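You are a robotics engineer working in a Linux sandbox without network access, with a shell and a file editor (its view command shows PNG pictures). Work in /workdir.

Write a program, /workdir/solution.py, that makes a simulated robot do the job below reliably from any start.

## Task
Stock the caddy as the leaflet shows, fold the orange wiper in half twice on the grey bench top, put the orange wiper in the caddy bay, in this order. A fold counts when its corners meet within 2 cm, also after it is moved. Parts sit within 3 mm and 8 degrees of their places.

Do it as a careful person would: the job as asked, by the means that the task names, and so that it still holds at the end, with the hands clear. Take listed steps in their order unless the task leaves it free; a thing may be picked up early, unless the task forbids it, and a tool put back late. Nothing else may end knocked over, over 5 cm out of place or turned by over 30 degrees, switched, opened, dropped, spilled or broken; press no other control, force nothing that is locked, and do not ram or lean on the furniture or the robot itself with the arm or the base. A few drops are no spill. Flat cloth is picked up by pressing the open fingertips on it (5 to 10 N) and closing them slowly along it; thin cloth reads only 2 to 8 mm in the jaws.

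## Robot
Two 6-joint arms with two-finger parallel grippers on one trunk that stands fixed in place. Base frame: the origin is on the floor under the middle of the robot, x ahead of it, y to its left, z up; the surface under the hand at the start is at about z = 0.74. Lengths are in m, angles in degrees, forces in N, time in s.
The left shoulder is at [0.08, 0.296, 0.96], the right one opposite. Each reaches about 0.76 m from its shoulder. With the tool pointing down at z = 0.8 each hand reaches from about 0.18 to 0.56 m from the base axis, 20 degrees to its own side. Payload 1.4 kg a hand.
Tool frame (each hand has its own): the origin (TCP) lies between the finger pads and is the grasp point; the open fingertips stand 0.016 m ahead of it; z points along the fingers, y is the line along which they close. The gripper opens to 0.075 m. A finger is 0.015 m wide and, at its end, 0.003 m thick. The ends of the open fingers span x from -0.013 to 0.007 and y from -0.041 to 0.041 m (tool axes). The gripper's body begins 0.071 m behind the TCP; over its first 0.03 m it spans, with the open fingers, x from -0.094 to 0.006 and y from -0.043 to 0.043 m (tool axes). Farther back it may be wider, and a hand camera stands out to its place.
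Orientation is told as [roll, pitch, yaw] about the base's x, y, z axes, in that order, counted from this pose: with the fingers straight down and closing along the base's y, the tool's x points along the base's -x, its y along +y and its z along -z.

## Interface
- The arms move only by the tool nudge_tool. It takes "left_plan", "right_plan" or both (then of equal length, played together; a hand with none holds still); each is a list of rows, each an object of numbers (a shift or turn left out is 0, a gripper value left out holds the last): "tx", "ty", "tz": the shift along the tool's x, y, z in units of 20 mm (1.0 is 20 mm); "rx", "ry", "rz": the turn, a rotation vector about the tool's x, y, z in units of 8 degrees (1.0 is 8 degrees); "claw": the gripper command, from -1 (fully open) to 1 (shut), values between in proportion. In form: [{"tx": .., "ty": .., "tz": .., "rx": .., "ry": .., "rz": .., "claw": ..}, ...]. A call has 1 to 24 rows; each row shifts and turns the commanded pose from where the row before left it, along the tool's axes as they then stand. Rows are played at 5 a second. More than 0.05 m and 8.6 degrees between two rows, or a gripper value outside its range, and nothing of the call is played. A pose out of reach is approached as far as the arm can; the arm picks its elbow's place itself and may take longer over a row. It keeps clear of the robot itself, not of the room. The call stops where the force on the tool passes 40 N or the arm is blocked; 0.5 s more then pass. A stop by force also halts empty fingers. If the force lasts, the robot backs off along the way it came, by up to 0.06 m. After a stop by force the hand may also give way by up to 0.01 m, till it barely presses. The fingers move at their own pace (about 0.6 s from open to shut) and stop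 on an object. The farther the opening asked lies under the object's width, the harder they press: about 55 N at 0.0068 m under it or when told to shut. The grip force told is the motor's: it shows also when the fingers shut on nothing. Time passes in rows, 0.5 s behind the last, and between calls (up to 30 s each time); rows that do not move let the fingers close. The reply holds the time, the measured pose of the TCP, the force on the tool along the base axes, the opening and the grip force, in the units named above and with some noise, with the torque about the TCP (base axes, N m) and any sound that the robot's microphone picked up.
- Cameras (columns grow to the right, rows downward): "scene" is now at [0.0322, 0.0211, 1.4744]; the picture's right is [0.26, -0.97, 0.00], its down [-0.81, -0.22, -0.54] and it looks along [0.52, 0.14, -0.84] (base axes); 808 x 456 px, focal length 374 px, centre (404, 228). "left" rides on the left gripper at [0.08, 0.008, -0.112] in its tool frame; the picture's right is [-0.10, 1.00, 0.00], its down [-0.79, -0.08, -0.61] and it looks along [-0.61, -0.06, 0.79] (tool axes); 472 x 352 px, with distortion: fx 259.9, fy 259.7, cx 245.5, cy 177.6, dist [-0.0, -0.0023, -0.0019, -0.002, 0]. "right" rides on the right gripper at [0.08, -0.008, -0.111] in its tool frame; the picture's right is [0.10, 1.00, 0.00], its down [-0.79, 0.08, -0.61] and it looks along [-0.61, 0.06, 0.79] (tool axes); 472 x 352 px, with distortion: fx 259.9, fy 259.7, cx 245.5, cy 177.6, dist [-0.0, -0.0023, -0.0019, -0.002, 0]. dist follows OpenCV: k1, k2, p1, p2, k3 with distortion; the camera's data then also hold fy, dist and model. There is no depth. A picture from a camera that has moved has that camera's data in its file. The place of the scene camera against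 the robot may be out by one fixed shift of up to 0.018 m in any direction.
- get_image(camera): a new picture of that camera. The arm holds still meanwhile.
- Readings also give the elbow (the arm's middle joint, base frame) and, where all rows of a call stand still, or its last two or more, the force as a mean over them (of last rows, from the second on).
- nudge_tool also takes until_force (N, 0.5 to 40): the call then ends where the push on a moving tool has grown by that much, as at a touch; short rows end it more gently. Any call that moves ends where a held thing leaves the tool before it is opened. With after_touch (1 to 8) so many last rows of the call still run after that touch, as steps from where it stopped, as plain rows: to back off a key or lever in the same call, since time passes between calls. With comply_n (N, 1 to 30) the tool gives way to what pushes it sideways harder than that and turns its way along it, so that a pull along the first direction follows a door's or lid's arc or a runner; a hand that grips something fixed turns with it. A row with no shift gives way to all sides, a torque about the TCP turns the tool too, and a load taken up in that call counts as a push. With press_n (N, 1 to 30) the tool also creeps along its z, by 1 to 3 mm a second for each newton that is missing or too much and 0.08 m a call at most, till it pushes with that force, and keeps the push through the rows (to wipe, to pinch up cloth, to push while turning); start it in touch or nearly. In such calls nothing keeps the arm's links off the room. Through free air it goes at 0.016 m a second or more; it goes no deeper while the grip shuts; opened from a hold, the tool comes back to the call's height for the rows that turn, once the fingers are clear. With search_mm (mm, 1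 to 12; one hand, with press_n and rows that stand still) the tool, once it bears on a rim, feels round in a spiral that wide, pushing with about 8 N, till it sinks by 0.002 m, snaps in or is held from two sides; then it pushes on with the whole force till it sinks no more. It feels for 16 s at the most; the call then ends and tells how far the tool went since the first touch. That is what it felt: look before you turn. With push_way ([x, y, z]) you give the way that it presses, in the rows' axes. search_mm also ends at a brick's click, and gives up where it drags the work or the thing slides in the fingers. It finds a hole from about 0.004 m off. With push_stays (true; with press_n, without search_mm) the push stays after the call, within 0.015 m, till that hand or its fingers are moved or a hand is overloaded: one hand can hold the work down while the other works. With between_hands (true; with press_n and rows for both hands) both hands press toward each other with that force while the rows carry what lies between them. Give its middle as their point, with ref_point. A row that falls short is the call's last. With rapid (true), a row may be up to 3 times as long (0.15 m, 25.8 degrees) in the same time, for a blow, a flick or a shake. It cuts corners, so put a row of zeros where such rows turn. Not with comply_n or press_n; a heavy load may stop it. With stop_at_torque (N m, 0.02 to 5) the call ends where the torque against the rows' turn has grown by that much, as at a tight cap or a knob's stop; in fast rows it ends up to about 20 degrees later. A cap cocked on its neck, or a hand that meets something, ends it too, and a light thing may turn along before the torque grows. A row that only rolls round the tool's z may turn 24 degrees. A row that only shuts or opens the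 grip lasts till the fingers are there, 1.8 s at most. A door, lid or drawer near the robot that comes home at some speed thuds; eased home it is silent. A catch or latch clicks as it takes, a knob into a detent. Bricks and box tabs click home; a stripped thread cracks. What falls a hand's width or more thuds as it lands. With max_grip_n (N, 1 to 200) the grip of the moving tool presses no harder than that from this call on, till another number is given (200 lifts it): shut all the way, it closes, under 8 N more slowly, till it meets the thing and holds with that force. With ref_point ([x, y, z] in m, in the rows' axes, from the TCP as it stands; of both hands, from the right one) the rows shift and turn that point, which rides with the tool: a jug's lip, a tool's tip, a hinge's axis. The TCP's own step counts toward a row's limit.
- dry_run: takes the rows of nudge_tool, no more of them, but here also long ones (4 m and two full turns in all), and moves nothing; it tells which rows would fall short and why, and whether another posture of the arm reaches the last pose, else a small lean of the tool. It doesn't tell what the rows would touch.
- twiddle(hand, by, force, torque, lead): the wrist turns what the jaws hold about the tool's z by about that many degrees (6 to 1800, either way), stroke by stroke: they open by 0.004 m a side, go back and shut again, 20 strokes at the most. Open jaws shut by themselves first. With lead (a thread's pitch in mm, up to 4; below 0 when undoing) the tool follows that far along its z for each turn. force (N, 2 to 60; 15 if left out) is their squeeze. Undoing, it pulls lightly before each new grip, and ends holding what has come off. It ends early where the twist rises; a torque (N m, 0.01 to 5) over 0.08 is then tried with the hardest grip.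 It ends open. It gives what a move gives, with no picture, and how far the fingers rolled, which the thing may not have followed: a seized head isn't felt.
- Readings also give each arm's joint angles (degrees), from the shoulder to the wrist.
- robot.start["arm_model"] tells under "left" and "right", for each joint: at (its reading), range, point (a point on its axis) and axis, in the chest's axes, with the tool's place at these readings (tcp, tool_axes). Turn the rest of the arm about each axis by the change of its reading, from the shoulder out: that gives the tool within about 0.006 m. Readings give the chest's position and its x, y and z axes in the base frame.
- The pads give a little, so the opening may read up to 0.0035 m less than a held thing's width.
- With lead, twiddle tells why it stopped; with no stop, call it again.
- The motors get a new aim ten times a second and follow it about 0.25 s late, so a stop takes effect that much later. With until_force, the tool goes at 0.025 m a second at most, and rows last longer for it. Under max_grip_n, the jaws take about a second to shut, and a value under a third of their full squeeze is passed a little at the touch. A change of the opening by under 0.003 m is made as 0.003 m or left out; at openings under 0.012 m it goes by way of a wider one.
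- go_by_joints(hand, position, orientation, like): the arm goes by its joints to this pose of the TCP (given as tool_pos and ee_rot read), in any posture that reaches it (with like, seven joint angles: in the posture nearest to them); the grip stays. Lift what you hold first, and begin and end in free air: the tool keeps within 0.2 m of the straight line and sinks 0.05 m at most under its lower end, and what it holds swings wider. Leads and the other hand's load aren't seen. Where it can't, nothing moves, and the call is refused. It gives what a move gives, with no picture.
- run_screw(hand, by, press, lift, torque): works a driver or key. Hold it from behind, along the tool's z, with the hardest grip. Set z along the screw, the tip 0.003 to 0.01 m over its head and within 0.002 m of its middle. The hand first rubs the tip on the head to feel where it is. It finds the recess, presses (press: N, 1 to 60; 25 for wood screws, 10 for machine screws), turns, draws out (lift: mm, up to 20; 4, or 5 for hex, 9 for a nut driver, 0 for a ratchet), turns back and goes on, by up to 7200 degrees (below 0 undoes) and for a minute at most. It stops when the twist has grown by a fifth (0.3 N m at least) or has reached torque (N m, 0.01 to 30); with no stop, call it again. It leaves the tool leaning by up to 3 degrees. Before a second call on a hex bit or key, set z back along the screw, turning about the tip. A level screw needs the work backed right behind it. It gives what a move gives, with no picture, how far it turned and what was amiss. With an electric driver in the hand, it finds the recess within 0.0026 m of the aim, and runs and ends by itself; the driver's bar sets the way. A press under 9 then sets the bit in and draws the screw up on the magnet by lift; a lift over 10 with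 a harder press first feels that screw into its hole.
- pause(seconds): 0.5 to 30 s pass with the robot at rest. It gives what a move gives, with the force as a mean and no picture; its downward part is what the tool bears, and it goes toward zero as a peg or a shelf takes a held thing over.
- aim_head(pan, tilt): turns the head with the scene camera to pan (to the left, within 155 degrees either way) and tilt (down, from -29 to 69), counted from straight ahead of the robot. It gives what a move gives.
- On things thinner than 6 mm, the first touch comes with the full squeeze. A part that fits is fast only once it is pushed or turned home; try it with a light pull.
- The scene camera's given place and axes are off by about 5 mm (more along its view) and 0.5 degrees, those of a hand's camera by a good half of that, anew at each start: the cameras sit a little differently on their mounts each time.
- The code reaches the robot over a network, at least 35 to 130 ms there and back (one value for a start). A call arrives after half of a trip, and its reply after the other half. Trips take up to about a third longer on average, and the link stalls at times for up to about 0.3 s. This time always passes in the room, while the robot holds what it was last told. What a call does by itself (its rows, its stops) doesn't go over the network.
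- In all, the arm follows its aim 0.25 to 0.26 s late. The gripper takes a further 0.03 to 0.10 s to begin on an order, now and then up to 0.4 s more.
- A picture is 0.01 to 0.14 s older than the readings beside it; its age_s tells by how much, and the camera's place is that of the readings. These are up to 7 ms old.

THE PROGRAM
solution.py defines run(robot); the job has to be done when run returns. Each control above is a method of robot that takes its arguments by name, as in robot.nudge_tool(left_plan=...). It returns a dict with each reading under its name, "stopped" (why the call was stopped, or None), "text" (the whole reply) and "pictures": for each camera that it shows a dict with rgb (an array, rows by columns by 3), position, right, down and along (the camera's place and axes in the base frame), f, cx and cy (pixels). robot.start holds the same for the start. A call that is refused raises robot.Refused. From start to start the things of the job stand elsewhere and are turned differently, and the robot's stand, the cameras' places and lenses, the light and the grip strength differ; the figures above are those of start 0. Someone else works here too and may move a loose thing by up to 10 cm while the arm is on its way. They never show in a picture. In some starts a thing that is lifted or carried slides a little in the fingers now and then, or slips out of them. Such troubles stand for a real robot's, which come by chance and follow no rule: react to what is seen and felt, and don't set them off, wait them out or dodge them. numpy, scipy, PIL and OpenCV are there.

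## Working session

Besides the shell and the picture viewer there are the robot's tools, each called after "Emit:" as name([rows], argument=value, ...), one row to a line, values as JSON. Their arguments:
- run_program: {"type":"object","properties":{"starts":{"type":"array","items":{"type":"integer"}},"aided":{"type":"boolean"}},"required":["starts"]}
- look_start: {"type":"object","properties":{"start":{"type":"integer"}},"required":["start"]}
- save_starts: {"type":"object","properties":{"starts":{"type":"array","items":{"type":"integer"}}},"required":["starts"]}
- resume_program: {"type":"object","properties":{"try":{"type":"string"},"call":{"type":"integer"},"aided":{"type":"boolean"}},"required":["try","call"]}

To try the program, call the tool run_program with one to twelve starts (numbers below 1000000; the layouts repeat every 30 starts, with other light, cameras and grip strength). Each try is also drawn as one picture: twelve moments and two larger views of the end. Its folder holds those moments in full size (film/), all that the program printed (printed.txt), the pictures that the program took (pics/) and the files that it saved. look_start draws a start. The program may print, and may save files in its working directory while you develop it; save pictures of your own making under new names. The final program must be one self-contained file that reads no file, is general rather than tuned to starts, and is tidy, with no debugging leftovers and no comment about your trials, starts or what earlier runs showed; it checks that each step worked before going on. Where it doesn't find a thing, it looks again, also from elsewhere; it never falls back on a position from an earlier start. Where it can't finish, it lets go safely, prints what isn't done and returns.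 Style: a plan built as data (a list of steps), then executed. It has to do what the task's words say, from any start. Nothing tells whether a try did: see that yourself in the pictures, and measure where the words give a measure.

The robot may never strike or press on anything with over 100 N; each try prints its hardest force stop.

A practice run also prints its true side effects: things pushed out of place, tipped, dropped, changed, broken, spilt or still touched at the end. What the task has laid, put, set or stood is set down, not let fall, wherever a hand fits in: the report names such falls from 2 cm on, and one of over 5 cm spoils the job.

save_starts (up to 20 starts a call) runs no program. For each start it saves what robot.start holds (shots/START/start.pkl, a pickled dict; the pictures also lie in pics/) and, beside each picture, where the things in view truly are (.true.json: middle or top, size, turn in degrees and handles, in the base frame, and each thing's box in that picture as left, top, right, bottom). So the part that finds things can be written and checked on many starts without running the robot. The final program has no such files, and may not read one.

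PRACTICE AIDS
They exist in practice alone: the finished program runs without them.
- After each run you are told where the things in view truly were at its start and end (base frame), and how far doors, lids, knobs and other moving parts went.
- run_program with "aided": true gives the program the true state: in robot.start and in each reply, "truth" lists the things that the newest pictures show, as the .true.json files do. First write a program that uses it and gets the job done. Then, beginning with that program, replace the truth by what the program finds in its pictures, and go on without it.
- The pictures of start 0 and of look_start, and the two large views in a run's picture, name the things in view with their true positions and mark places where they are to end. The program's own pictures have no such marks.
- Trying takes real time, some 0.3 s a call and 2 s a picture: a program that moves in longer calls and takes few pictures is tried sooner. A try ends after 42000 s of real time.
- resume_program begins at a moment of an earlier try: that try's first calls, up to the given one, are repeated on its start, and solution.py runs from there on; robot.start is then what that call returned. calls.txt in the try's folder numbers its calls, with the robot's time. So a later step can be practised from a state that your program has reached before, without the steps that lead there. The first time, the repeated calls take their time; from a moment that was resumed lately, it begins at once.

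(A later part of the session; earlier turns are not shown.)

```bash
cd /workdir/runs; F='s/np.float64//g; s/array//g; s/ +/ /g; s/\[ /[/g'; grep -E "^c(9[89]|10[0-9]|11[0-7]) " 137_start25/moves.txt | sed -E "$F" | cut -c1-260; echo;  grep -E "^c(6[2-9]|7[0-4]) " 137_start5/moves.txt | sed -E "$F" | cut -c1-260
```

```text
c98 t168.5 left at [0.44 0.3259 0.8898] off [2.8 -2.3 1.8] [-0.02 -0.45 0.1 -0.74 -0.77 -0.18] F [0. -0.6 -2.2] open 0.0281 {} None []
c100 t176.3 left at [0.4697 0.1203 0.8888] off [-2.2 1.9 -3.8] [0.14 -0.16 0.87 -0.39 0.89 0.22] F [-0.1 0.1 0.6] open 0.0281 {} None []
c102 t178.5 left at [0.4663 0.0598 0.8144] off [-2.9 1.1 -0.9] [-0.07 0.04 0.14 0.56 -0.19 0.06] F [0.1 -0.3 0.4] open 0.0281 {} None []
c104 t180.1 left at [0.4703 0.0593 0.8059] off [1.1 1.6 -0.8] [-0.2 0. 0.18 -0.31 0.08 0.02] F [-0.1 -0.1 0. ] open 0.0281 {} None []
c105 t181.5 left at [0.4744 0.0583 0.803 ] off [3.9 -1.8 8.2] [-0.15 -0.87 -0.09 -0.28 -0.57 -0.01] F [-1.3 0.3 4.1] open 0.0281 {} None []
c106 t198.3 left at [0.4773 0.0599 0.8017] off [3.2 1.4 -1.1] [-1.53 0.97 -0.23 -0.41 -4.01 -1.89] F [-0.56 0.35 6.17] open 0.0278 {'press_n': 6, 'search_mm': 7} None ['the left tool went since the first touch: [0.0022, 0.0007, -0.0006]']
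c107 t200.0 left at [0.4745 0.0644 0.8031] off [2.4 1.9 -12.7] [0.3 1.31 0.19 -1.58 1.9 0.27] F [-0.2 0.3 8.3] open 0.0278 {} None []
c109 t201.8 left at [0.473 0.0626 0.8028] off [2.9 2.6 -3.9] [-0.24 0.48 -0.06 -0.57 0.55 -0.05] F [-1.1 0.5 6.1] open 0.0278 {} None []
c110 t203.2 left at [0.4761 0.0608 0.802 ] off [4.8 -1.5 7.2] [-0.42 -0.4 -0.57 -0.08 -1.19 0.07] F [-1.7 0.9 9.6] open 0.0278 {} None []
c111 t220.0 left at [0.4715 0.0646 0.8011] off [-4.4 3.7 -1.1] [-0.62 -1.49 3.54 -2.35 -1.36 -2.37] F [-0.01 0.06 6.66] open 0.0278 {'press_n': 6, 'search_mm': 7} None ['the left tool went since the first touch: [-0.0048, 0.0013, -0.0007]']
c112 t221.8 left at [0.456 0.0795 0.8034] off [-16.9 14.8 -10.8] [-0.48 0.81 0.36 4.24 1.59 0.75] F [-0.2 -1. 6.7] open 0.0278 {} None []
c114 t224.2 left at [0.4702 0.0705 0.8025] off [-1.8 6.7 -3.8] [-0.44 0.27 0.08 0.86 0.76 0.03] F [-1.2 1.5 6.4] open 0.0278 {} None []
c115 t225.8 left at [0.4708 0.0622 0.8002] off [-1. -1.6 5.7] [-0.25 -0.43 -0.19 0.62 -1.4 0.3 ] F [-2.3 1.2 8.6] open 0.0278 {} None []
c116 t242.5 left at [0.4718 0.0556 0.7951] off [1. -6.5 -4.8] [0.37 1.91 -2.11 0.85 -1.07 -0.62] F [-1.61 -1.56 6.64] open 0.0278 {'press_n': 6, 'search_mm': 7} None ['the left tool went since the first touch: [-0.0006, -0.0088, -0.0051]']
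c117 t243.7 left at [0.472 0.056 0.7946] off [0.4 -7.7 12. ] [0.13 -0.78 -0.78 0.69 -2.19 0.75] F [0.2 -3.3 8.1] open 0.0278 {} None []

c62 t123.8 left at [0.536 0.3953 0.8887] off [-1.5 0.4 -0.5] [-0.09 -0.03 0.08 0.24 -0.07 -0.1 ] F [-0.8 0.6 -2.1] open 0.028 {} None []
c63 t129.4 left at [0.5666 0.2272 0.8952] off [2.8 -2. 1.7] [0.1 1.88 -3.95 2.05 -0.24 0.3 ] F [-3.2 -0.3 -0.7] open 0.028 {} None []
c65 t131.4 left at [0.563 0.2105 0.8098] off [-2.6 -1.5 -8.3] [0.31 0.46 0.96 -0.92 0.36 0.37] F [-0.06 0.12 0.29] open 0.028 {} None []
c67 t133.0 left at [0.5628 0.2113 0.8052] off [-3.1 0.6 -4. ] [-0.09 0.16 0.58 -0.08 -0.21 0.3 ] F [1.1 -0.5 3.1] open 0.028 {} None []
c68 t134.6 left at [0.5645 0.2145 0.804 ] off [-1.9 1. 6.8] [-0.23 -0.76 -0.08 1.12 -0.43 -0.22] F [-1.7 -0.2 7.2] open 0.028 {} None []
c69 t151.4 left at [0.5649 0.2169 0.8007] off [0.3 2.5 -3.3] [-1.37 -1.9 5. -4.2 -3.49 -2.85] F [-0.33 -0.89 6.06] open 0.028 {'press_n': 6, 'search_mm': 7} None ['the left tool went since the first touch: [0.0004, -0.0002, -0.0023]']
c70 t152.6 left at [0.5667 0.2145 0.7999] off [0.3 1.1 14.7] [-0.61 -0.87 -1.55 2.49 -1.52 -0.1 ] F [-4.1 -1.8 10.7] open 0.028 {} None []
c71 t154.2 left at [0.5671 0.2162 0.8013] off [0.2 -0.2 -16.8] [0.55 1.57 0.66 -1.87 1.63 0.33] F [-1.2 -2.9 7.2] open 0.028 {} None []
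c73 t156.2 left at [0.5671 0.2145 0.801 ] off [0.5 -1.7 -8.1] [0.27 1.26 -0.62 -0.34 0.27 0.32] F [0.9 -2.3 9.2] open 0.028 {} None []
c74 t157.8 left at [0.5672 0.2157 0.8008] off [0.2 -3.3 3.6] [0.03 -0.03 -0.64 0.69 -1.02 -0.31] F [-0.5 -2.8 12.6] open 0.028 {} None []
```

```bash
cd /workdir/runs; F='s/np.float64//g; s/array//g; s/^\[[0-9]*s (c[0-9]*) t([0-9]*)[.0-9]*\]/\1/; s/ +/ /g; s/\[ /[/g'; awk '/STOCKED oil/{f=1} f' 137_start2/log.txt | sed -E "$F" | cut -c1-150 | head -16; echo;  awk '/STOCKED oil/{f=1} f' 137_start6/log.txt | grep -v find | sed -E "$F" | cut -c1-150 | head -40; echo; grep -v "\] find" 137_start15/log.txt | sed -E "$F" | cut -c1-150 | awk '/SURVEY/{f=1} f' | head -60
```

```text
c27 STOCKED oil bottle True
c27 direct spirit bottle True 2.3 16.2
c29 sight 10 spirit bottle [0.77 0.96] err [1.4 3.2 -0.8] tilt 0.0 0
c31 sight 11 spirit bottle [0.89 0.91] err [2.5 1.8 -0.5] tilt 0.0 0
c33 grip spirit bottle 0.028 0.0274 [-0.8 -1. 1.3]
c37 held 12 spirit bottle [1.34 0.94 0.99 3.36] err [-0.9 -0.8 0.3] tilt 0.9 1
c37 deck 12 (67, ([-1.3, -7.9, -3.4]))
c37 TROUBLE spirit bottle the spirit bottle cannot be put down as it is held
c39 direct spirit bottle True 0.0 19.6
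c41 held 14 spirit bottle [1.32 0.94 0.99 0.62] err [-0.8 -0.2 0.6] tilt 0.3 1
c41 deck 14 (69, ([-1.5, -7.2, -3. ]))
c41 TROUBLE spirit bottle the spirit bottle cannot be put down as it is held
c43 direct spirit bottle True 0.0 17.7
c45 held 16 spirit bottle [1.31 0.91 0.97 0.54] err [-0.7 -0.9 0.6] tilt 0.4 1
c45 deck 16 (74, ([-1.1, -7.1, -3. ]))
c45 TROUBLE spirit bottle the spirit bottle cannot be put down as it is held

c29 STOCKED oil bottle True
c29 direct spirit bottle True inf inf
c29 direct spirit bottle False 37.7 37.7
c35 grip spirit bottle 0.016 0.0159 [0.9 2.1 -1.3]
c38 held 13 spirit bottle [1.3 1.02 0.67 2.16] err [0.6 -0.5 0.5] tilt 1.4 3
c38 deck 13 None
c40 held 14 spirit bottle [1.29 1.24 0.83 2.2 ] err [-0.5 -0.7 0.3] tilt 0.8 2
c40 deck 14 0
c41 over spirit est [-2.2 0.8 17.5] true [-1.1 1.9 17.5] tilt 2 F [0. -0.6 0.7] lean 71
c42 sought spirit est [6.8 -1.7 -2.3] true [2. 1.1 0.5] tilt 4 F [-1.3 0.5 5.3] lean 76
c44 TROUBLE spirit bottle a move was cut short (stopped in row 5 (left hand): the held thing left the tool; the commanded pose is now the measured one
c47 direct grease pot True 0.0 25.6
c47 track left 9 0.6
c49 sight 16 grease pot [0.98 0.92] err [-1.9 -0.6 -0.5] tilt 0.0 0
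c51 sight 17 grease pot [0.95 0.94] err [-0.8 -0.8 -0.7] tilt 0.1 0
c53 grip grease pot 0.028 0.0281 [1.8 -1.1 -0.1]
c54 TROUBLE grease pot the grease pot cannot be put down as it is held
c54 track left 9 0.6
c56 direct grease pot True 0.0 inf
c56 direct grease pot False 0.0 inf
c56 detour grease pot [0.4854 0.4665 0.74 ] [0. 0. 1.] 31.7
c58 held 19 grease pot [1.93 1.88 0.95 0.86] err [-0.9 -1.3 -1. ] tilt 1.1 2
c60 held 20 grease pot [1.91 1.86 0.92 0.75] err [0.3 -0.6 -1.1] tilt 0.4 2
c64 sight 21 grease pot [0.92 0.88] err [-2. -0.3 -0.3] tilt 0.0 0
c64 direct grease pot True 0.1 25.6
c66 sight 22 grease pot [0.95 0.97] err [-0.8 -0.8 -0.3] tilt 0.0 0
c68 sight 23 grease pot [0.94 0.93] err [-0.7 -0.4 -0.2] tilt 0.0 0
c71 grip grease pot 0.028 0.0279 [0.4 -0.7 -0.7]
c72 TROUBLE grease pot the grease pot cannot be put down as it is held
c74 direct grease pot True 0.0 inf
c74 direct grease pot False 0.0 inf
c74 detour grease pot [0.4854 0.4665 0.74 ] [0. 0. 1.] 31.7
c76 held 25 grease pot [1.88 1.83 0.9 0.79] err [-0.4 -1. -0.6] tilt 1.3 2
c78 held 26 grease pot [1.89 1.84 0.92 0.56] err [-0.1 -0.5 -0.1] tilt 0.6 1
c82 sight 27 grease pot [0.93 0.9 ] err [-3.4 0.1 -0.2] tilt 0.0 0
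c82 direct grease pot True 0.1 25.6
c84 sight 28 grease pot [0.95 0.96] err [-1.8 -0.2 -0.3] tilt 0.1 0
c86 sight 29 grease pot [0.94 0.94] err [-1. -0.8 -0.2] tilt 0.1 0
c88 grip grease pot 0.028 0.0281 [-1.8 -1.7 -0.9]
c91 held 30 grease pot [1.81 1.45 0.82 1.44] err [-0.1 0.7 1.6] tilt 1.4 3

c11 SURVEY []
c11 direct oil bottle True 0.1 0.4
c13 sight 5 oil bottle [0.9 0.94] err [-0.9 1. -0.1] tilt 0.2 0
c15 sight 6 oil bottle [0.92 0.91] err [-1.2 0.6 -0.1] tilt 0.2 0
c17 grip oil bottle 0.03 0.0293 [-1.5 0.4 -0.4]
c19 TROUBLE oil bottle a move was cut short (stopped in row 6 (left hand): the held thing left the tool; the commanded pose is now the measured one)
c21 direct oil bottle True 0.0 0.0
c23 held 8 oil bottle [0.15 0.17 0.16 12.09] err [23.5 -45. 119.8] tilt 0.3 0
c23 deck 8 (200, ([-0.9, 0.5, -0.1]))
c25 held 9 oil bottle [0.2 0.3 0.37 14.52] err [32.2 -51.9 20.1] tilt 0.9 0
c25 deck 9 (211, ([-0.8, 0.6, -0.2]))
c26 over oil bo est [-2. -0.8 19. ] true [-51.6 37.1 -4. ] tilt 0 F [-0.5 -0.3 0. ] lean 24
c27 sought oil bo est [1.1 -1. -32.6] true [-51.5 37.1 -4. ] tilt 0 F [-2.2 -0.2 5.6] lean 24
c30 sight 10 oil bottle [0.13 0.06] err [35. -54.2 3.8] tilt 1.7 0
c30 TROUBLE oil bottle the oil bottle is not where it should be
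c35 sight 12 brass brush [0.24 0.13] err [-39.6 -131.1 31. ] tilt 0.0 90
c37 sight 13 brass brush [0.27 0.25] err [-37.7 -133. 31.1] tilt 0.0 90
c39 sight 14 brass brush [-0.02 0.28] err [-23.4 -148.2 31. ] tilt 0.0 90
c41 sight 15 brass brush [0.96 0.97] err [-1.6 -0.2 -0.2] tilt 90.2 90
c41 sight 15 oil bottle [0.91 0.95] err [-1.8 -0.7 -1.8] tilt 91.9 90
c41 direct oil bottle True inf inf
c41 direct oil bottle False inf inf
c41 TROUBLE oil bottle the hand finds no way with the oil bottle
c43 direct oil bottle True inf inf
c43 direct oil bottle False inf inf
c43 TROUBLE oil bottle the hand finds no way with the oil bottle
c45 direct spirit bottle True 0.4 0.4
c47 sight 18 spirit bottle [0.83 0.83] err [-3. 0.9 -0.5] tilt 0.3 0
c49 sight 19 spirit bottle [0.62 0.85] err [-2.4 0.8 -1.3] tilt 0.2 0
c51 grip spirit bottle 0.028 0.0273 [2.8 -0. 0.8]
c54 held 20 spirit bottle [1.42 1.37 0.85 3.98] err [-0.8 1.7 0.5] tilt 0.4 1
c54 deck 20 (177, ([0.9, 0.9, 0.8]))
c56 held 21 spirit bottle [1.4 1.35 0.87 0.79] err [-1.3 0.1 0.3] tilt 0.1 0
c56 deck 21 (177, ([-0.3, -1.2, -0.1]))
c57 over spirit est [0.7 1. 21.9] true [-37.6 55.1 22.5] tilt 1 F [0.1 0.9 0.3] lean 25
c58 sought spirit est [2. -0.2 -0.5] true [-36.2 53.4 0.5] tilt 3 F [-2.3 -0.3 5.8] lean 24
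c61 sight 22 spirit bottle [0.71 0.87] err [-1.2 0.5 -0.1] tilt 2.1 0
c61 STOCKED spirit bottle True
c61 direct grease pot True 0.6 2.2
c63 sight 23 grease pot [0.81 0.89] err [-2.2 1. -0.1] tilt 0.1 0
c65 sight 24 grease pot [0.83 0.92] err [-1.3 0.5 -0.5] tilt 0.1 0
c67 grip grease pot 0.028 0.0279 [-1.9 -0.3 -1.2]
c70 held 25 grease pot [1.08 1.65 0.88 3.98] err [-0.4 -0.7 0.1] tilt 0.6 1
c70 deck 25 (79, ([0.8, -2.1, -0.7]))
c72 held 26 grease pot [0.72 0.55 0.45 0.16] err [-1. -0.2 -1.1] tilt 0.1 1
c72 deck 26 (96, ([0.4, -0.7, -0.3]))
c73 over grease est [0.8 -2. 20.6] true [-64.7 4.1 21.5] tilt 1 F [-0.1 -1.3 -0.5] lean 24
c74 sought grease est [1.9 0.5 -2.7] true [-64.1 5.1 0.5] tilt 1 F [-0.7 -1.1 5.6] lean 27
c77 STOCKED grease pot True
c77 direct polish bottle True 0.0 0.7
c79 sight 28 polish bottle [0.52 0.86] err [-2.3 1. 0.7] tilt 0.1 0
c81 sight 29 polish bottle [0.32 0.88] err [-2.1 -0.9 0.4] tilt 0.2 0
c84 grip polish bottle 0.026 0.0253 [-1.1 0.7 -1.4]
c87 held 30 polish bottle [0.87 0.55 0.87 1.8 ] err [-1.3 0.7 0.3] tilt 1.6 2
c87 deck 30 (96, ([0.9, -0.9, 0.2]))
c89 held 31 polish bottle [0.9 0.48 0.85 0.82] err [-0.8 0.1 0.6] tilt 0.9 2
c89 deck 31 (67, ([0.7, -0.7, 0.2]))
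c90 over polish est [2.5 -2. 21.6] true [-60.4 10.1 21.5] tilt 2 F [0.5 -0.1 0.4] lean 30
c91 sought polish est [2.1 -0.8 -1.1] true [-61.9 11.6 0.5] tilt 0 F [-2.1 -1. 5.6] lean 31
c94 sight 32 polish bottle [0.31 0.76] err [-1.3 1.3 1.2] tilt 2.1 0
```

```bash
cd /workdir/dev; cat src/30_deck.py | sed -n 1,215p
```

```text
# ---------------------------------------------------------------- finding the caddy

BENCH_CHART = Chart((0.10, -0.62), (0.90, 0.62), 0.002)


def bench_colour(view):
    """The colour of the bare bench, which takes up most of what is grey in the work area."""
    pixels = np.moveaxis(np.mgrid[:view.rgb.shape[1]:6, :view.rgb.shape[0]:6], 0, -1)
    on_bench = box_distance(view.on_plane(pixels, BENCH_Z)[..., :2], (0.25, -0.4), (0.7, 0.42)) < 0
    colours = view.sample(pixels)[on_bench if on_bench.sum() > 200 else ...].reshape(-1, 3)
    colours = colours[colours.sum(1) > 0.5 * np.percentile(colours.sum(1), 70)]
    strength = np.linalg.norm(tint(colours), axis=1)
    return np.median(colours[strength <= max(0.17, np.percentile(strength, 10))], 0)


def blueness(view):
    tints = tint(view.rgb) - tint(bench_colour(view))
    return tints @ np.float32([-0.8, 0.2, 0.6])


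def caddy_outline(caddy, eye):
    """Points along the caddy's outline as seen from the eye, and outward directions."""
    points, outward = [], []
    for axis in (0, 1):
        for sign in (-1, 1):
            local = np.zeros((30, 3))
            local[:, axis] = sign * CADDY_HALF[axis]
            local[:, 1 - axis] = np.linspace(-0.9, 0.9, 30) * CADDY_HALF[1 - axis]
            side, normal = carry(caddy, local), sign * caddy[:3, axis]
            side[:, 2] = np.where((eye - side) @ normal > 0, BENCH_Z, RIM_Z)
            points.append(side)
            outward.append(np.tile(normal, (30, 1)))
    return np.concatenate(points), np.concatenate(outward)


def outline_marks(view, caddy, blue, reach):
    """Where the caddy's outline is seen: points in its frame, their pixels and normals."""
    points, outward = caddy_outline(caddy, view.eye)
    pixels, normals = image_normals(view, points, np.cross(UP, outward))
    normals *= np.sign(((view.project(points + 1e-3 * outward) - pixels) * normals).sum(1, keepdims=True))
    steps = np.arange(-reach, reach + 0.1, 0.5)
    inner, outer = (view.sample(pixels[:, None] + (steps + aside)[:, None] * normals[:, None], blue)
                    for aside in (-0.75, 0.75))
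    offsets, strength, found = peaks(inner - outer, steps)
    found &= strength > 0.04
    return carry(np.linalg.inv(caddy), points[found]), (pixels + offsets[:, None] * normals)[found], normals[found]


def find_caddy(view):
    """The caddy's pose from a scene picture, or None."""
    blue = blueness(view)
    pixels = view.project(BENCH_CHART.points(BAY_Z))
    mask = (view.sample(pixels, blurred(blue, 1.0)) > 0.2) & view.inside(pixels)
    bay = largest_patch(ndimage.binary_opening(mask, np.ones((15, 15))))
    if bay.sum() * BENCH_CHART.cell**2 < 0.025:
        return None
    middle, _, heading = cv2.minAreaRect(BENCH_CHART.place(np.argwhere(bay)).astype(np.float32))
    heading = (heading + 45) % 90 - 45
    guess = np.r_[middle - BAY_MIDDLE[0] * level(heading)[:2], heading]
    for reach in (8, 5, 3, 2):
        points, seen, normals = outline_marks(view, caddy_pose(*guess), blue, reach)
        if len(points) < 50:
            return None
        guess = least_squares(lambda v: ((view.project(carry(caddy_pose(*v), points)) - seen) * normals).sum(1),
                              guess, loss="cauchy", f_scale=reach / 4, x_scale=[0.01, 0.01, 1]).x
    return caddy_pose(*guess)


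def ring_samples(count):
    """Points round the deck's coloured rings in the caddy's frame, outward directions, hues."""
    rings = [kind for kind in KINDS if kind.paint not in ("white", "black")]
    around = level(np.arange(count) * 360 / count)
    points = np.concatenate([kind.socket + kind.ring * around for kind in rings])
    return points, np.tile(around, (len(rings), 1)), np.repeat([PAINTS[kind.paint] for kind in rings], count, 0)


def search_deck(view, camera, reach):
    """A rough pose of the camera in the caddy's frame, from a guess that may be far off."""
    points, _, colours = ring_samples(16)
    tints = tint(blurred(view.rgb, 1.0))
    ridges = blurred(tints, 1.0) - blurred(tints, 4.0)
    border = 4 * reach
    maps = {colour: np.pad(np.clip(ridges @ unit(tint(colour)).astype(np.float32), -0.03, 0.08), border)
            for colour in set(map(tuple, colours))}
    sight = carry(np.linalg.inv(camera), points.mean(0))
    best = (-np.inf, camera, None)
    for turn in np.radians(np.arange(-9, 10, 3)):
        for nearer in (-0.04, 0.0, 0.04):
            trial = camera @ small_motion(np.r_[sight * nearer, unit(sight) * turn])
            pixels = np.round(view.project(points, trial)).astype(int)
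            votes = np.zeros((2 * reach + 1,) * 2, np.float32)
            for colour, (u, v) in zip(colours, np.maximum(pixels + border - reach, 0)):
                window = maps[tuple(colour)][v:v + 2 * reach + 1, u:u + 2 * reach + 1]
                if window.shape == votes.shape:
                    votes += window
            if votes.max() > best[0]:
                v, u = np.unravel_index(votes.argmax(), votes.shape)
                best = (votes.max(), trial, pixels + [u - reach, v - reach])
    _, camera, pixels = best
    fit = least_squares(lambda six: np.r_[(view.project(points, camera @ small_motion(six)) - pixels).ravel(),
                                          six[:3] / 0.002], np.zeros(6))
    return camera @ small_motion(fit.x)


def ring_marks(view, camera, points, outward, colours, reach):
    """The middle of each ring's coloured line, looked for across where it is expected."""
    pixels, normals = image_normals(view, points, np.cross(UP, outward), camera)
    half_width = np.abs(((view.project(points + 0.0014 * outward, camera) - pixels) * normals).sum(1))
    steps = np.arange(-reach, reach + 0.1, 0.5)
    hues = unit(colours - colours.mean(1, keepdims=True))

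    def strength(aside):
        places = pixels[:, None] + (steps + aside[:, None])[..., None] * normals[:, None]
        return (view.sample(places) * hues[:, None]).sum(-1)

    line = sum(strength(k * half_width / 2) for k in (-1, 0, 1)) / 3
    flanks = strength(-half_width - 1.8), strength(half_width + 1.8)
    offsets, height, found = peaks(line - sum(flanks) / 2, steps)
    nearest = np.abs(steps - offsets[:, None]).argmin(1)
    uneven = np.abs(flanks[0] - flanks[1])[np.arange(len(nearest)), nearest]
    found &= (height > 5) & (uneven < 0.9 * height) & view.inside(pixels, 6)
    return pixels + offsets[:, None] * normals, normals, found


@dataclass
class Sighting:
    """A camera's pose in the caddy's frame, and the covariance of its six errors."""

    view: View
    camera: np.ndarray
    spread: np.ndarray
    marks: int

    @property
    def caddy(self):
        return self.view.pose @ np.linalg.inv(self.camera)


def sight_deck(view, caddy, search=0, hidden=None):
    """Fit the deck's rings to a hand camera's picture; None if too little of them is seen."""
    camera = between(caddy, view.pose)
    if search:
        camera = search_deck(view, camera, search)
    points, outward, colours = ring_samples(32)
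    if hidden is not None:
        free = ~hidden(carry(view.pose @ np.linalg.inv(camera), points))
        points, outward, colours = points[free], outward[free], colours[free]
    trust = np.repeat([1 / 0.05, 1 / 0.2], 3)
    six = np.zeros(6)
    for reach in (5, 4, 3, 2, 1.5):
        if len(points) < 30:
            return None
        seen, normals, found = ring_marks(view, camera @ small_motion(six), points, outward, colours, reach)

        def misses(trial):
            pixels = view.project(points[found], camera @ small_motion(trial))
            return np.r_[((pixels - seen[found]) * normals[found]).sum(1), trial * trust]

        fit = least_squares(misses, six, loss="cauchy", f_scale=reach / 4)
        six = fit.x
    marks = int((np.abs(fit.fun[:-6]) < 0.7).sum())
    if marks < max(30, 0.35 * view.inside(view.project(points, camera), 6).sum()):
        return None
    return Sighting(view, camera @ small_motion(six), np.linalg.inv(fit.jac.T @ fit.jac), marks)


# ---------------------------------------------------------------- calibration

FINGERTIPS = np.array([[0.005, -0.0385, 0.015], [0.005, 0.0385, 0.015]])


def seen_fingertips(views):
    """Pixels of the open fingertips: they stay dark while all else changes between pictures."""
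    view = views[0]
    grey = np.sort([each.rgb.mean(-1) for each in views], 0)[-2]
    tips = []
    for guess in view.project(carry(view.read, FINGERTIPS), view.given):
        corner = np.round(guess).astype(int) - (22, 25)
        window = cv2.resize(grey[corner[1]:corner[1] + 55, corner[0]:corner[0] + 45], None, fx=4, fy=4)
        dark, bright = np.percentile(window, [3, 50])
        rows, columns = np.nonzero(largest_patch(window < dark + 0.45 * (bright - dark)))
        end = rows < rows.min() + 10
        tip = corner + (np.array([columns[end].mean(), rows.min()]) + 0.5) / 4 - 0.5
        tips.append(tip if np.linalg.norm(tip - guess) < 20 else guess)
    return np.array(tips)


def fit_arms(rig, sightings, caddy):
    """Fit both arms' errors and the caddy's pose to sightings of the deck; returns that pose."""
    usual = np.r_[np.zeros(9), np.radians([0, -0.9, 0]), np.zeros(6)]
    spread = np.r_[0.3, 0.5, 0.5, 3, 2, 3, [0.02] * 3, np.radians([0.2, 0.4, 0.01]), [0.003] * 3, np.radians([0.25] * 3)]
    wobble = np.diag(np.repeat([0.0005, np.radians(0.08)], 3) ** 2)
    weights = {hand: [np.linalg.inv(np.linalg.cholesky(each.spread + wobble)) for each in group]
               for hand, group in sightings.items()}
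    tips = {hand: seen_fingertips([each.view for each in group]) for hand, group in sightings.items()}
    dbg_save('tips', tips=tips)  #dbg

    def unpack(values):
        errors = dict(zip(sightings, usual + values[3:].reshape(-1, len(usual)) * spread))
        return caddy @ caddy_pose(*(values[:3] * [0.012, 0.012, 0.5])), errors

    def misses(values):
        place, errors = unpack(values)
        terms = [values]
        for hand, group in sightings.items():
            of_arm, mount = errors[hand][:12], small_motion(errors[hand][12:])
            for each, weight in zip(group, weights[hand]):
                camera = reading_error(hand, each.view.read, of_arm, each.view.slack) @ each.view.given @ mount
                terms.append(weight @ six_of(between(place @ each.camera, camera)))
            view = group[0].view
            pixels = view.project(carry(view.read, FINGERTIPS), view.given @ mount)
            terms.append((pixels - tips[hand]).ravel() / 0.8)
            # The readings are nearly true for an upright hand straight ahead of its shoulder.
            ahead = tool_pose(arm_root(hand) + [0.3, 0, -0.08], 0, 0)
            terms.append(((reading_error(hand, ahead, of_arm) @ ahead - ahead)[:3, 3] - [-0.002, 0, 0]) / 0.002)
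```

```bash
cd /workdir/runs; F='s/np.float64//g; s/array//g; s/ +/ /g; s/\[ /[/g'; grep -E "^c(1[7-9]|2[0-9]) " 137_start15/moves.txt | sed -E "$F" | cut -c1-300; grep -E "^c(16[2-6]) " 137_start15/moves.txt | sed -E "$F" | cut -c1-300;  grep -E "^c(4[2-5]) " 137_start6/moves.txt | sed -E "$F" | cut -c1-300; F='s/np.float64//g; s/array//g; s/^\[[0-9]*s (c[0-9]*) t([0-9]*)[.0-9]*\]/\1/; s/ +/ /g; s/\[ /[/g'; awk '/SURVEY/{exit} 1' 137_start25/log.txt | grep -E "loupe" | sed -E "$F" | cut -c1-120 | head -20
```

```text
c17 t31.5 left at [0.5174 0.2177 0.7873] off [1.2 0.2 -0.9] [-0.06 0.01 0.38 -0.89 -0.04 -0.05] F [-0.16 0.09 0.83] open 0.0293 {'max_grip_n': 20.0} None []
c18 t33.3 left at [0.5056 0.221 0.8966] off [3.1 0.6 2.4] [-0.08 0.29 -0.9 0.34 0.15 -0.02] F [0. 0. -0.9] open 0.0293 {} None []
c19 t35.4 left at [0.5436 0.1544 0.9005] off [-8.4 16.1 3. ] [-1.26 -4.36 6.9 -3.33 0.79 0.99] F [1.6 0.1 -0.6] open 0.0147 {} stopped in row 6 (left hand): the held thing left the tool; the commanded pose is now the measured one ['heard: thud', 'stopped in row 6 (left hand): the held thing left the
c20 t38.9 left at [0.2764 0.3287 1.153 ] off [-3.8 -0.1 3.1] [-0.46 -0.68 -0.32 0.5 -0.3 -0.15] F [-0.7 -0.8 0.7] open 0.0 {} None []
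c20 t38.9 right at [0.2783 -0.3292 1.1538] off [-1.6 1.3 4. ] [0.4 -0.63 -0.23 -0.12 0.35 0.41] F [-0.6 0.5 0.2] open 0.075 {} None []
c22 t43.3 left at [0.5532 0.1395 0.8961] off [1. 1. -1.2] [-0.13 -0.15 0.61 -0.78 -0. -0.08] F [-1.5 1. 0. ] open 0.0 {} None []
c24 t45.1 left at [0.5612 0.1316 0.8231] off [-1.9 0.1 -0.4] [0.06 0.24 -0.55 1.02 -0. -0.12] F [-0.28 0.06 0.26] open 0.0 {} None []
c26 t46.8 left at [0.5612 0.1314 0.8114] off [-1.1 2.4 -3. ] [-0.22 -0.03 0.71 -0.48 0.04 0.28] F [-0.6 -0.1 0. ] open 0.0 {} None []
c27 t67.6 left at [0.5641 0.1301 0.7598] off [2. -4. -51.6] [0.35 5.6 1.94 -7.55 0.07 0.14] F [-2.11 0.56 5.55] open 0.0 {'press_n': 6, 'search_mm': 7} None ['the left tool went since the first touch: [0.0016, -0.0006, 0.0]']
c28 t73.6 left at [0.5665 0.1294 0.7603] off [2.4 -0.7 0.6] [0.02 -0.07 0.21 -0.86 0.19 0.32] F [-2.84 1.81 7.58] open 0.0152 {} None []
c29 t76.1 left at [0.5376 0.1441 0.8451] off [-12.4 8.6 -53.2] [0.12 4.08 3.8 -2.35 2.02 0.58] F [-0.1 -0.2 -8.6] open 0.0196 {} None []
c162 t390.6 left at [0.3379 0.2641 0.7812] off [1.2 -1.5 0.8] [0.28 -0.05 -0.17 0.02 0.03 0.11] F [-0.9 0.7 -1.2] open 0.0275 {} None []
c163 t392.6 left at [0.3408 0.2633 0.7832] off [2.9 -0.5 2. ] [-0.05 -0.12 -0.44 0.18 -0.18 -0.14] F [0.23 0.09 -0.32] open 0.015 {'max_grip_n': 20.0} None []
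c164 t394.3 left at [0.3352 0.2658 0.8851] off [-1.4 1.5 -0.3] [-0.33 -0.43 0.53 -0.24 -0.03 0.23] F [1.4 -0.3 -0.1] open 0.0004 {} stopped in row 5 (left hand): the held thing left the tool; the commanded pose is now the measured one ['stopped in row 5 (left hand): the held thing left the tool; the
c165 t397.8 left at [0.2778 0.3303 1.1511] off [-2.2 0.3 1.2] [-0.24 -0.62 0.16 0. -0.01 -0.06] F [0. -0.4 0.1] open 0.0004 {} None []
c165 t397.8 right at [0.2776 -0.3281 1.1532] off [-2.5 0.8 3.3] [-0.15 -0.72 -0.13 0.06 -0.25 -0.03] F [0.8 0.3 0.8] open 0.075 {} None []
c42 t99.4 left at [0.6099 0.1937 0.8141] off [1.7 -3.7 -20.7] [0.45 6.54 1.22 -12.79 0.63 0.88] F [-1.31 0.51 5.28] open 0.0159 {'press_n': 6, 'search_mm': 7} None ['the left tool went since the first touch: [0.001, 0.0004, -0.0006]']
c43 t101.3 left at [0.6075 0.1932 0.8095] off [-2.4 -0.5 -4.7] [0.12 -0. 0.01 1.21 0.07 0.12] F [0.38 0.15 4.76] open 0.0246 {} None []
c44 t102.9 left at [0.5848 0.1954 0.8028] off [110.3 -5. -119.9] [-4.49 37.45 -28.63 -1.02 -4.51 -1.14] F [1.3 1. -0.4] open 0.0238 {} stopped in row 5 (left hand): the held thing left the tool; the commanded pose is now the measured one ['stopped in row 5 (left hand): the held thing left the tool; 
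c45 t105.5 left at [0.4551 0.2014 0.9084] off [0.2 -0.3 0.6] [-0.1 -0.06 0.26 -0.61 -0.36 -0.19] F [1.7 -0.5 0.1] open 0.0238 {} None []
c5 find 1 False loupe [0.416 0.054 0.763] 0.38
c5 find 1 True loupe [0.308 -0.172 0.752] 0.53
c12 sight 4 loupe [0.64 0.39] err [111.9 -481. -9. ] tilt 90.0 0
c14 sight 5 loupe [0.7 0.47] err [114.8 -482.4 -9. ] tilt 90.0 0
c16 sight 6 loupe [0.57 0.26] err [113.7 -482. -8.9] tilt 89.7 0
c20 find 8 False loupe [0.196 0.294 0.74 ] 0.59
c20 sight 8 loupe [0.64 0.94] err [-2.1 2.8 -0.6] tilt 0.0 0
c22 sight 9 loupe [0.34 0.62] err [-1.3 0. -0.1] tilt 0.0 0
c24 sight 10 loupe [0.4 0.67] err [1.2 -0.6 0.1] tilt 0.0 0
c26 sight 11 loupe [0.58 0.5 ] err [-2.1 5.6 0.1] tilt 0.0 0
c29 find 12 False loupe [0.198 0.288 0.74 ] 0.31
c29 find 12 True loupe [0.1909 0.2684 0.752 ] 0.7
c29 sight 12 loupe [0.74 0.38] err [-0.8 -1.5 -9.3] tilt 90.7 0
c31 find 13 False loupe [0.418 0.262 0.74 ] 0.32
c31 find 13 True loupe [0.1885 0.3035 0.752 ] 0.46
c31 sight 13 loupe [0.47 0.25] err [-22.8 28.7 -9.3] tilt 90.5 0
c33 find 14 False loupe [0.412 0.054 0.763] 0.38
c33 find 14 True loupe [0.194 0.254 0.752] 0.75
c33 sight 14 loupe [0.82 0.33] err [-1.3 -12.8 -7.7] tilt 87.5 0
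c35 find 15 False loupe [0.412 0.212 0.74 ] 0.33
```

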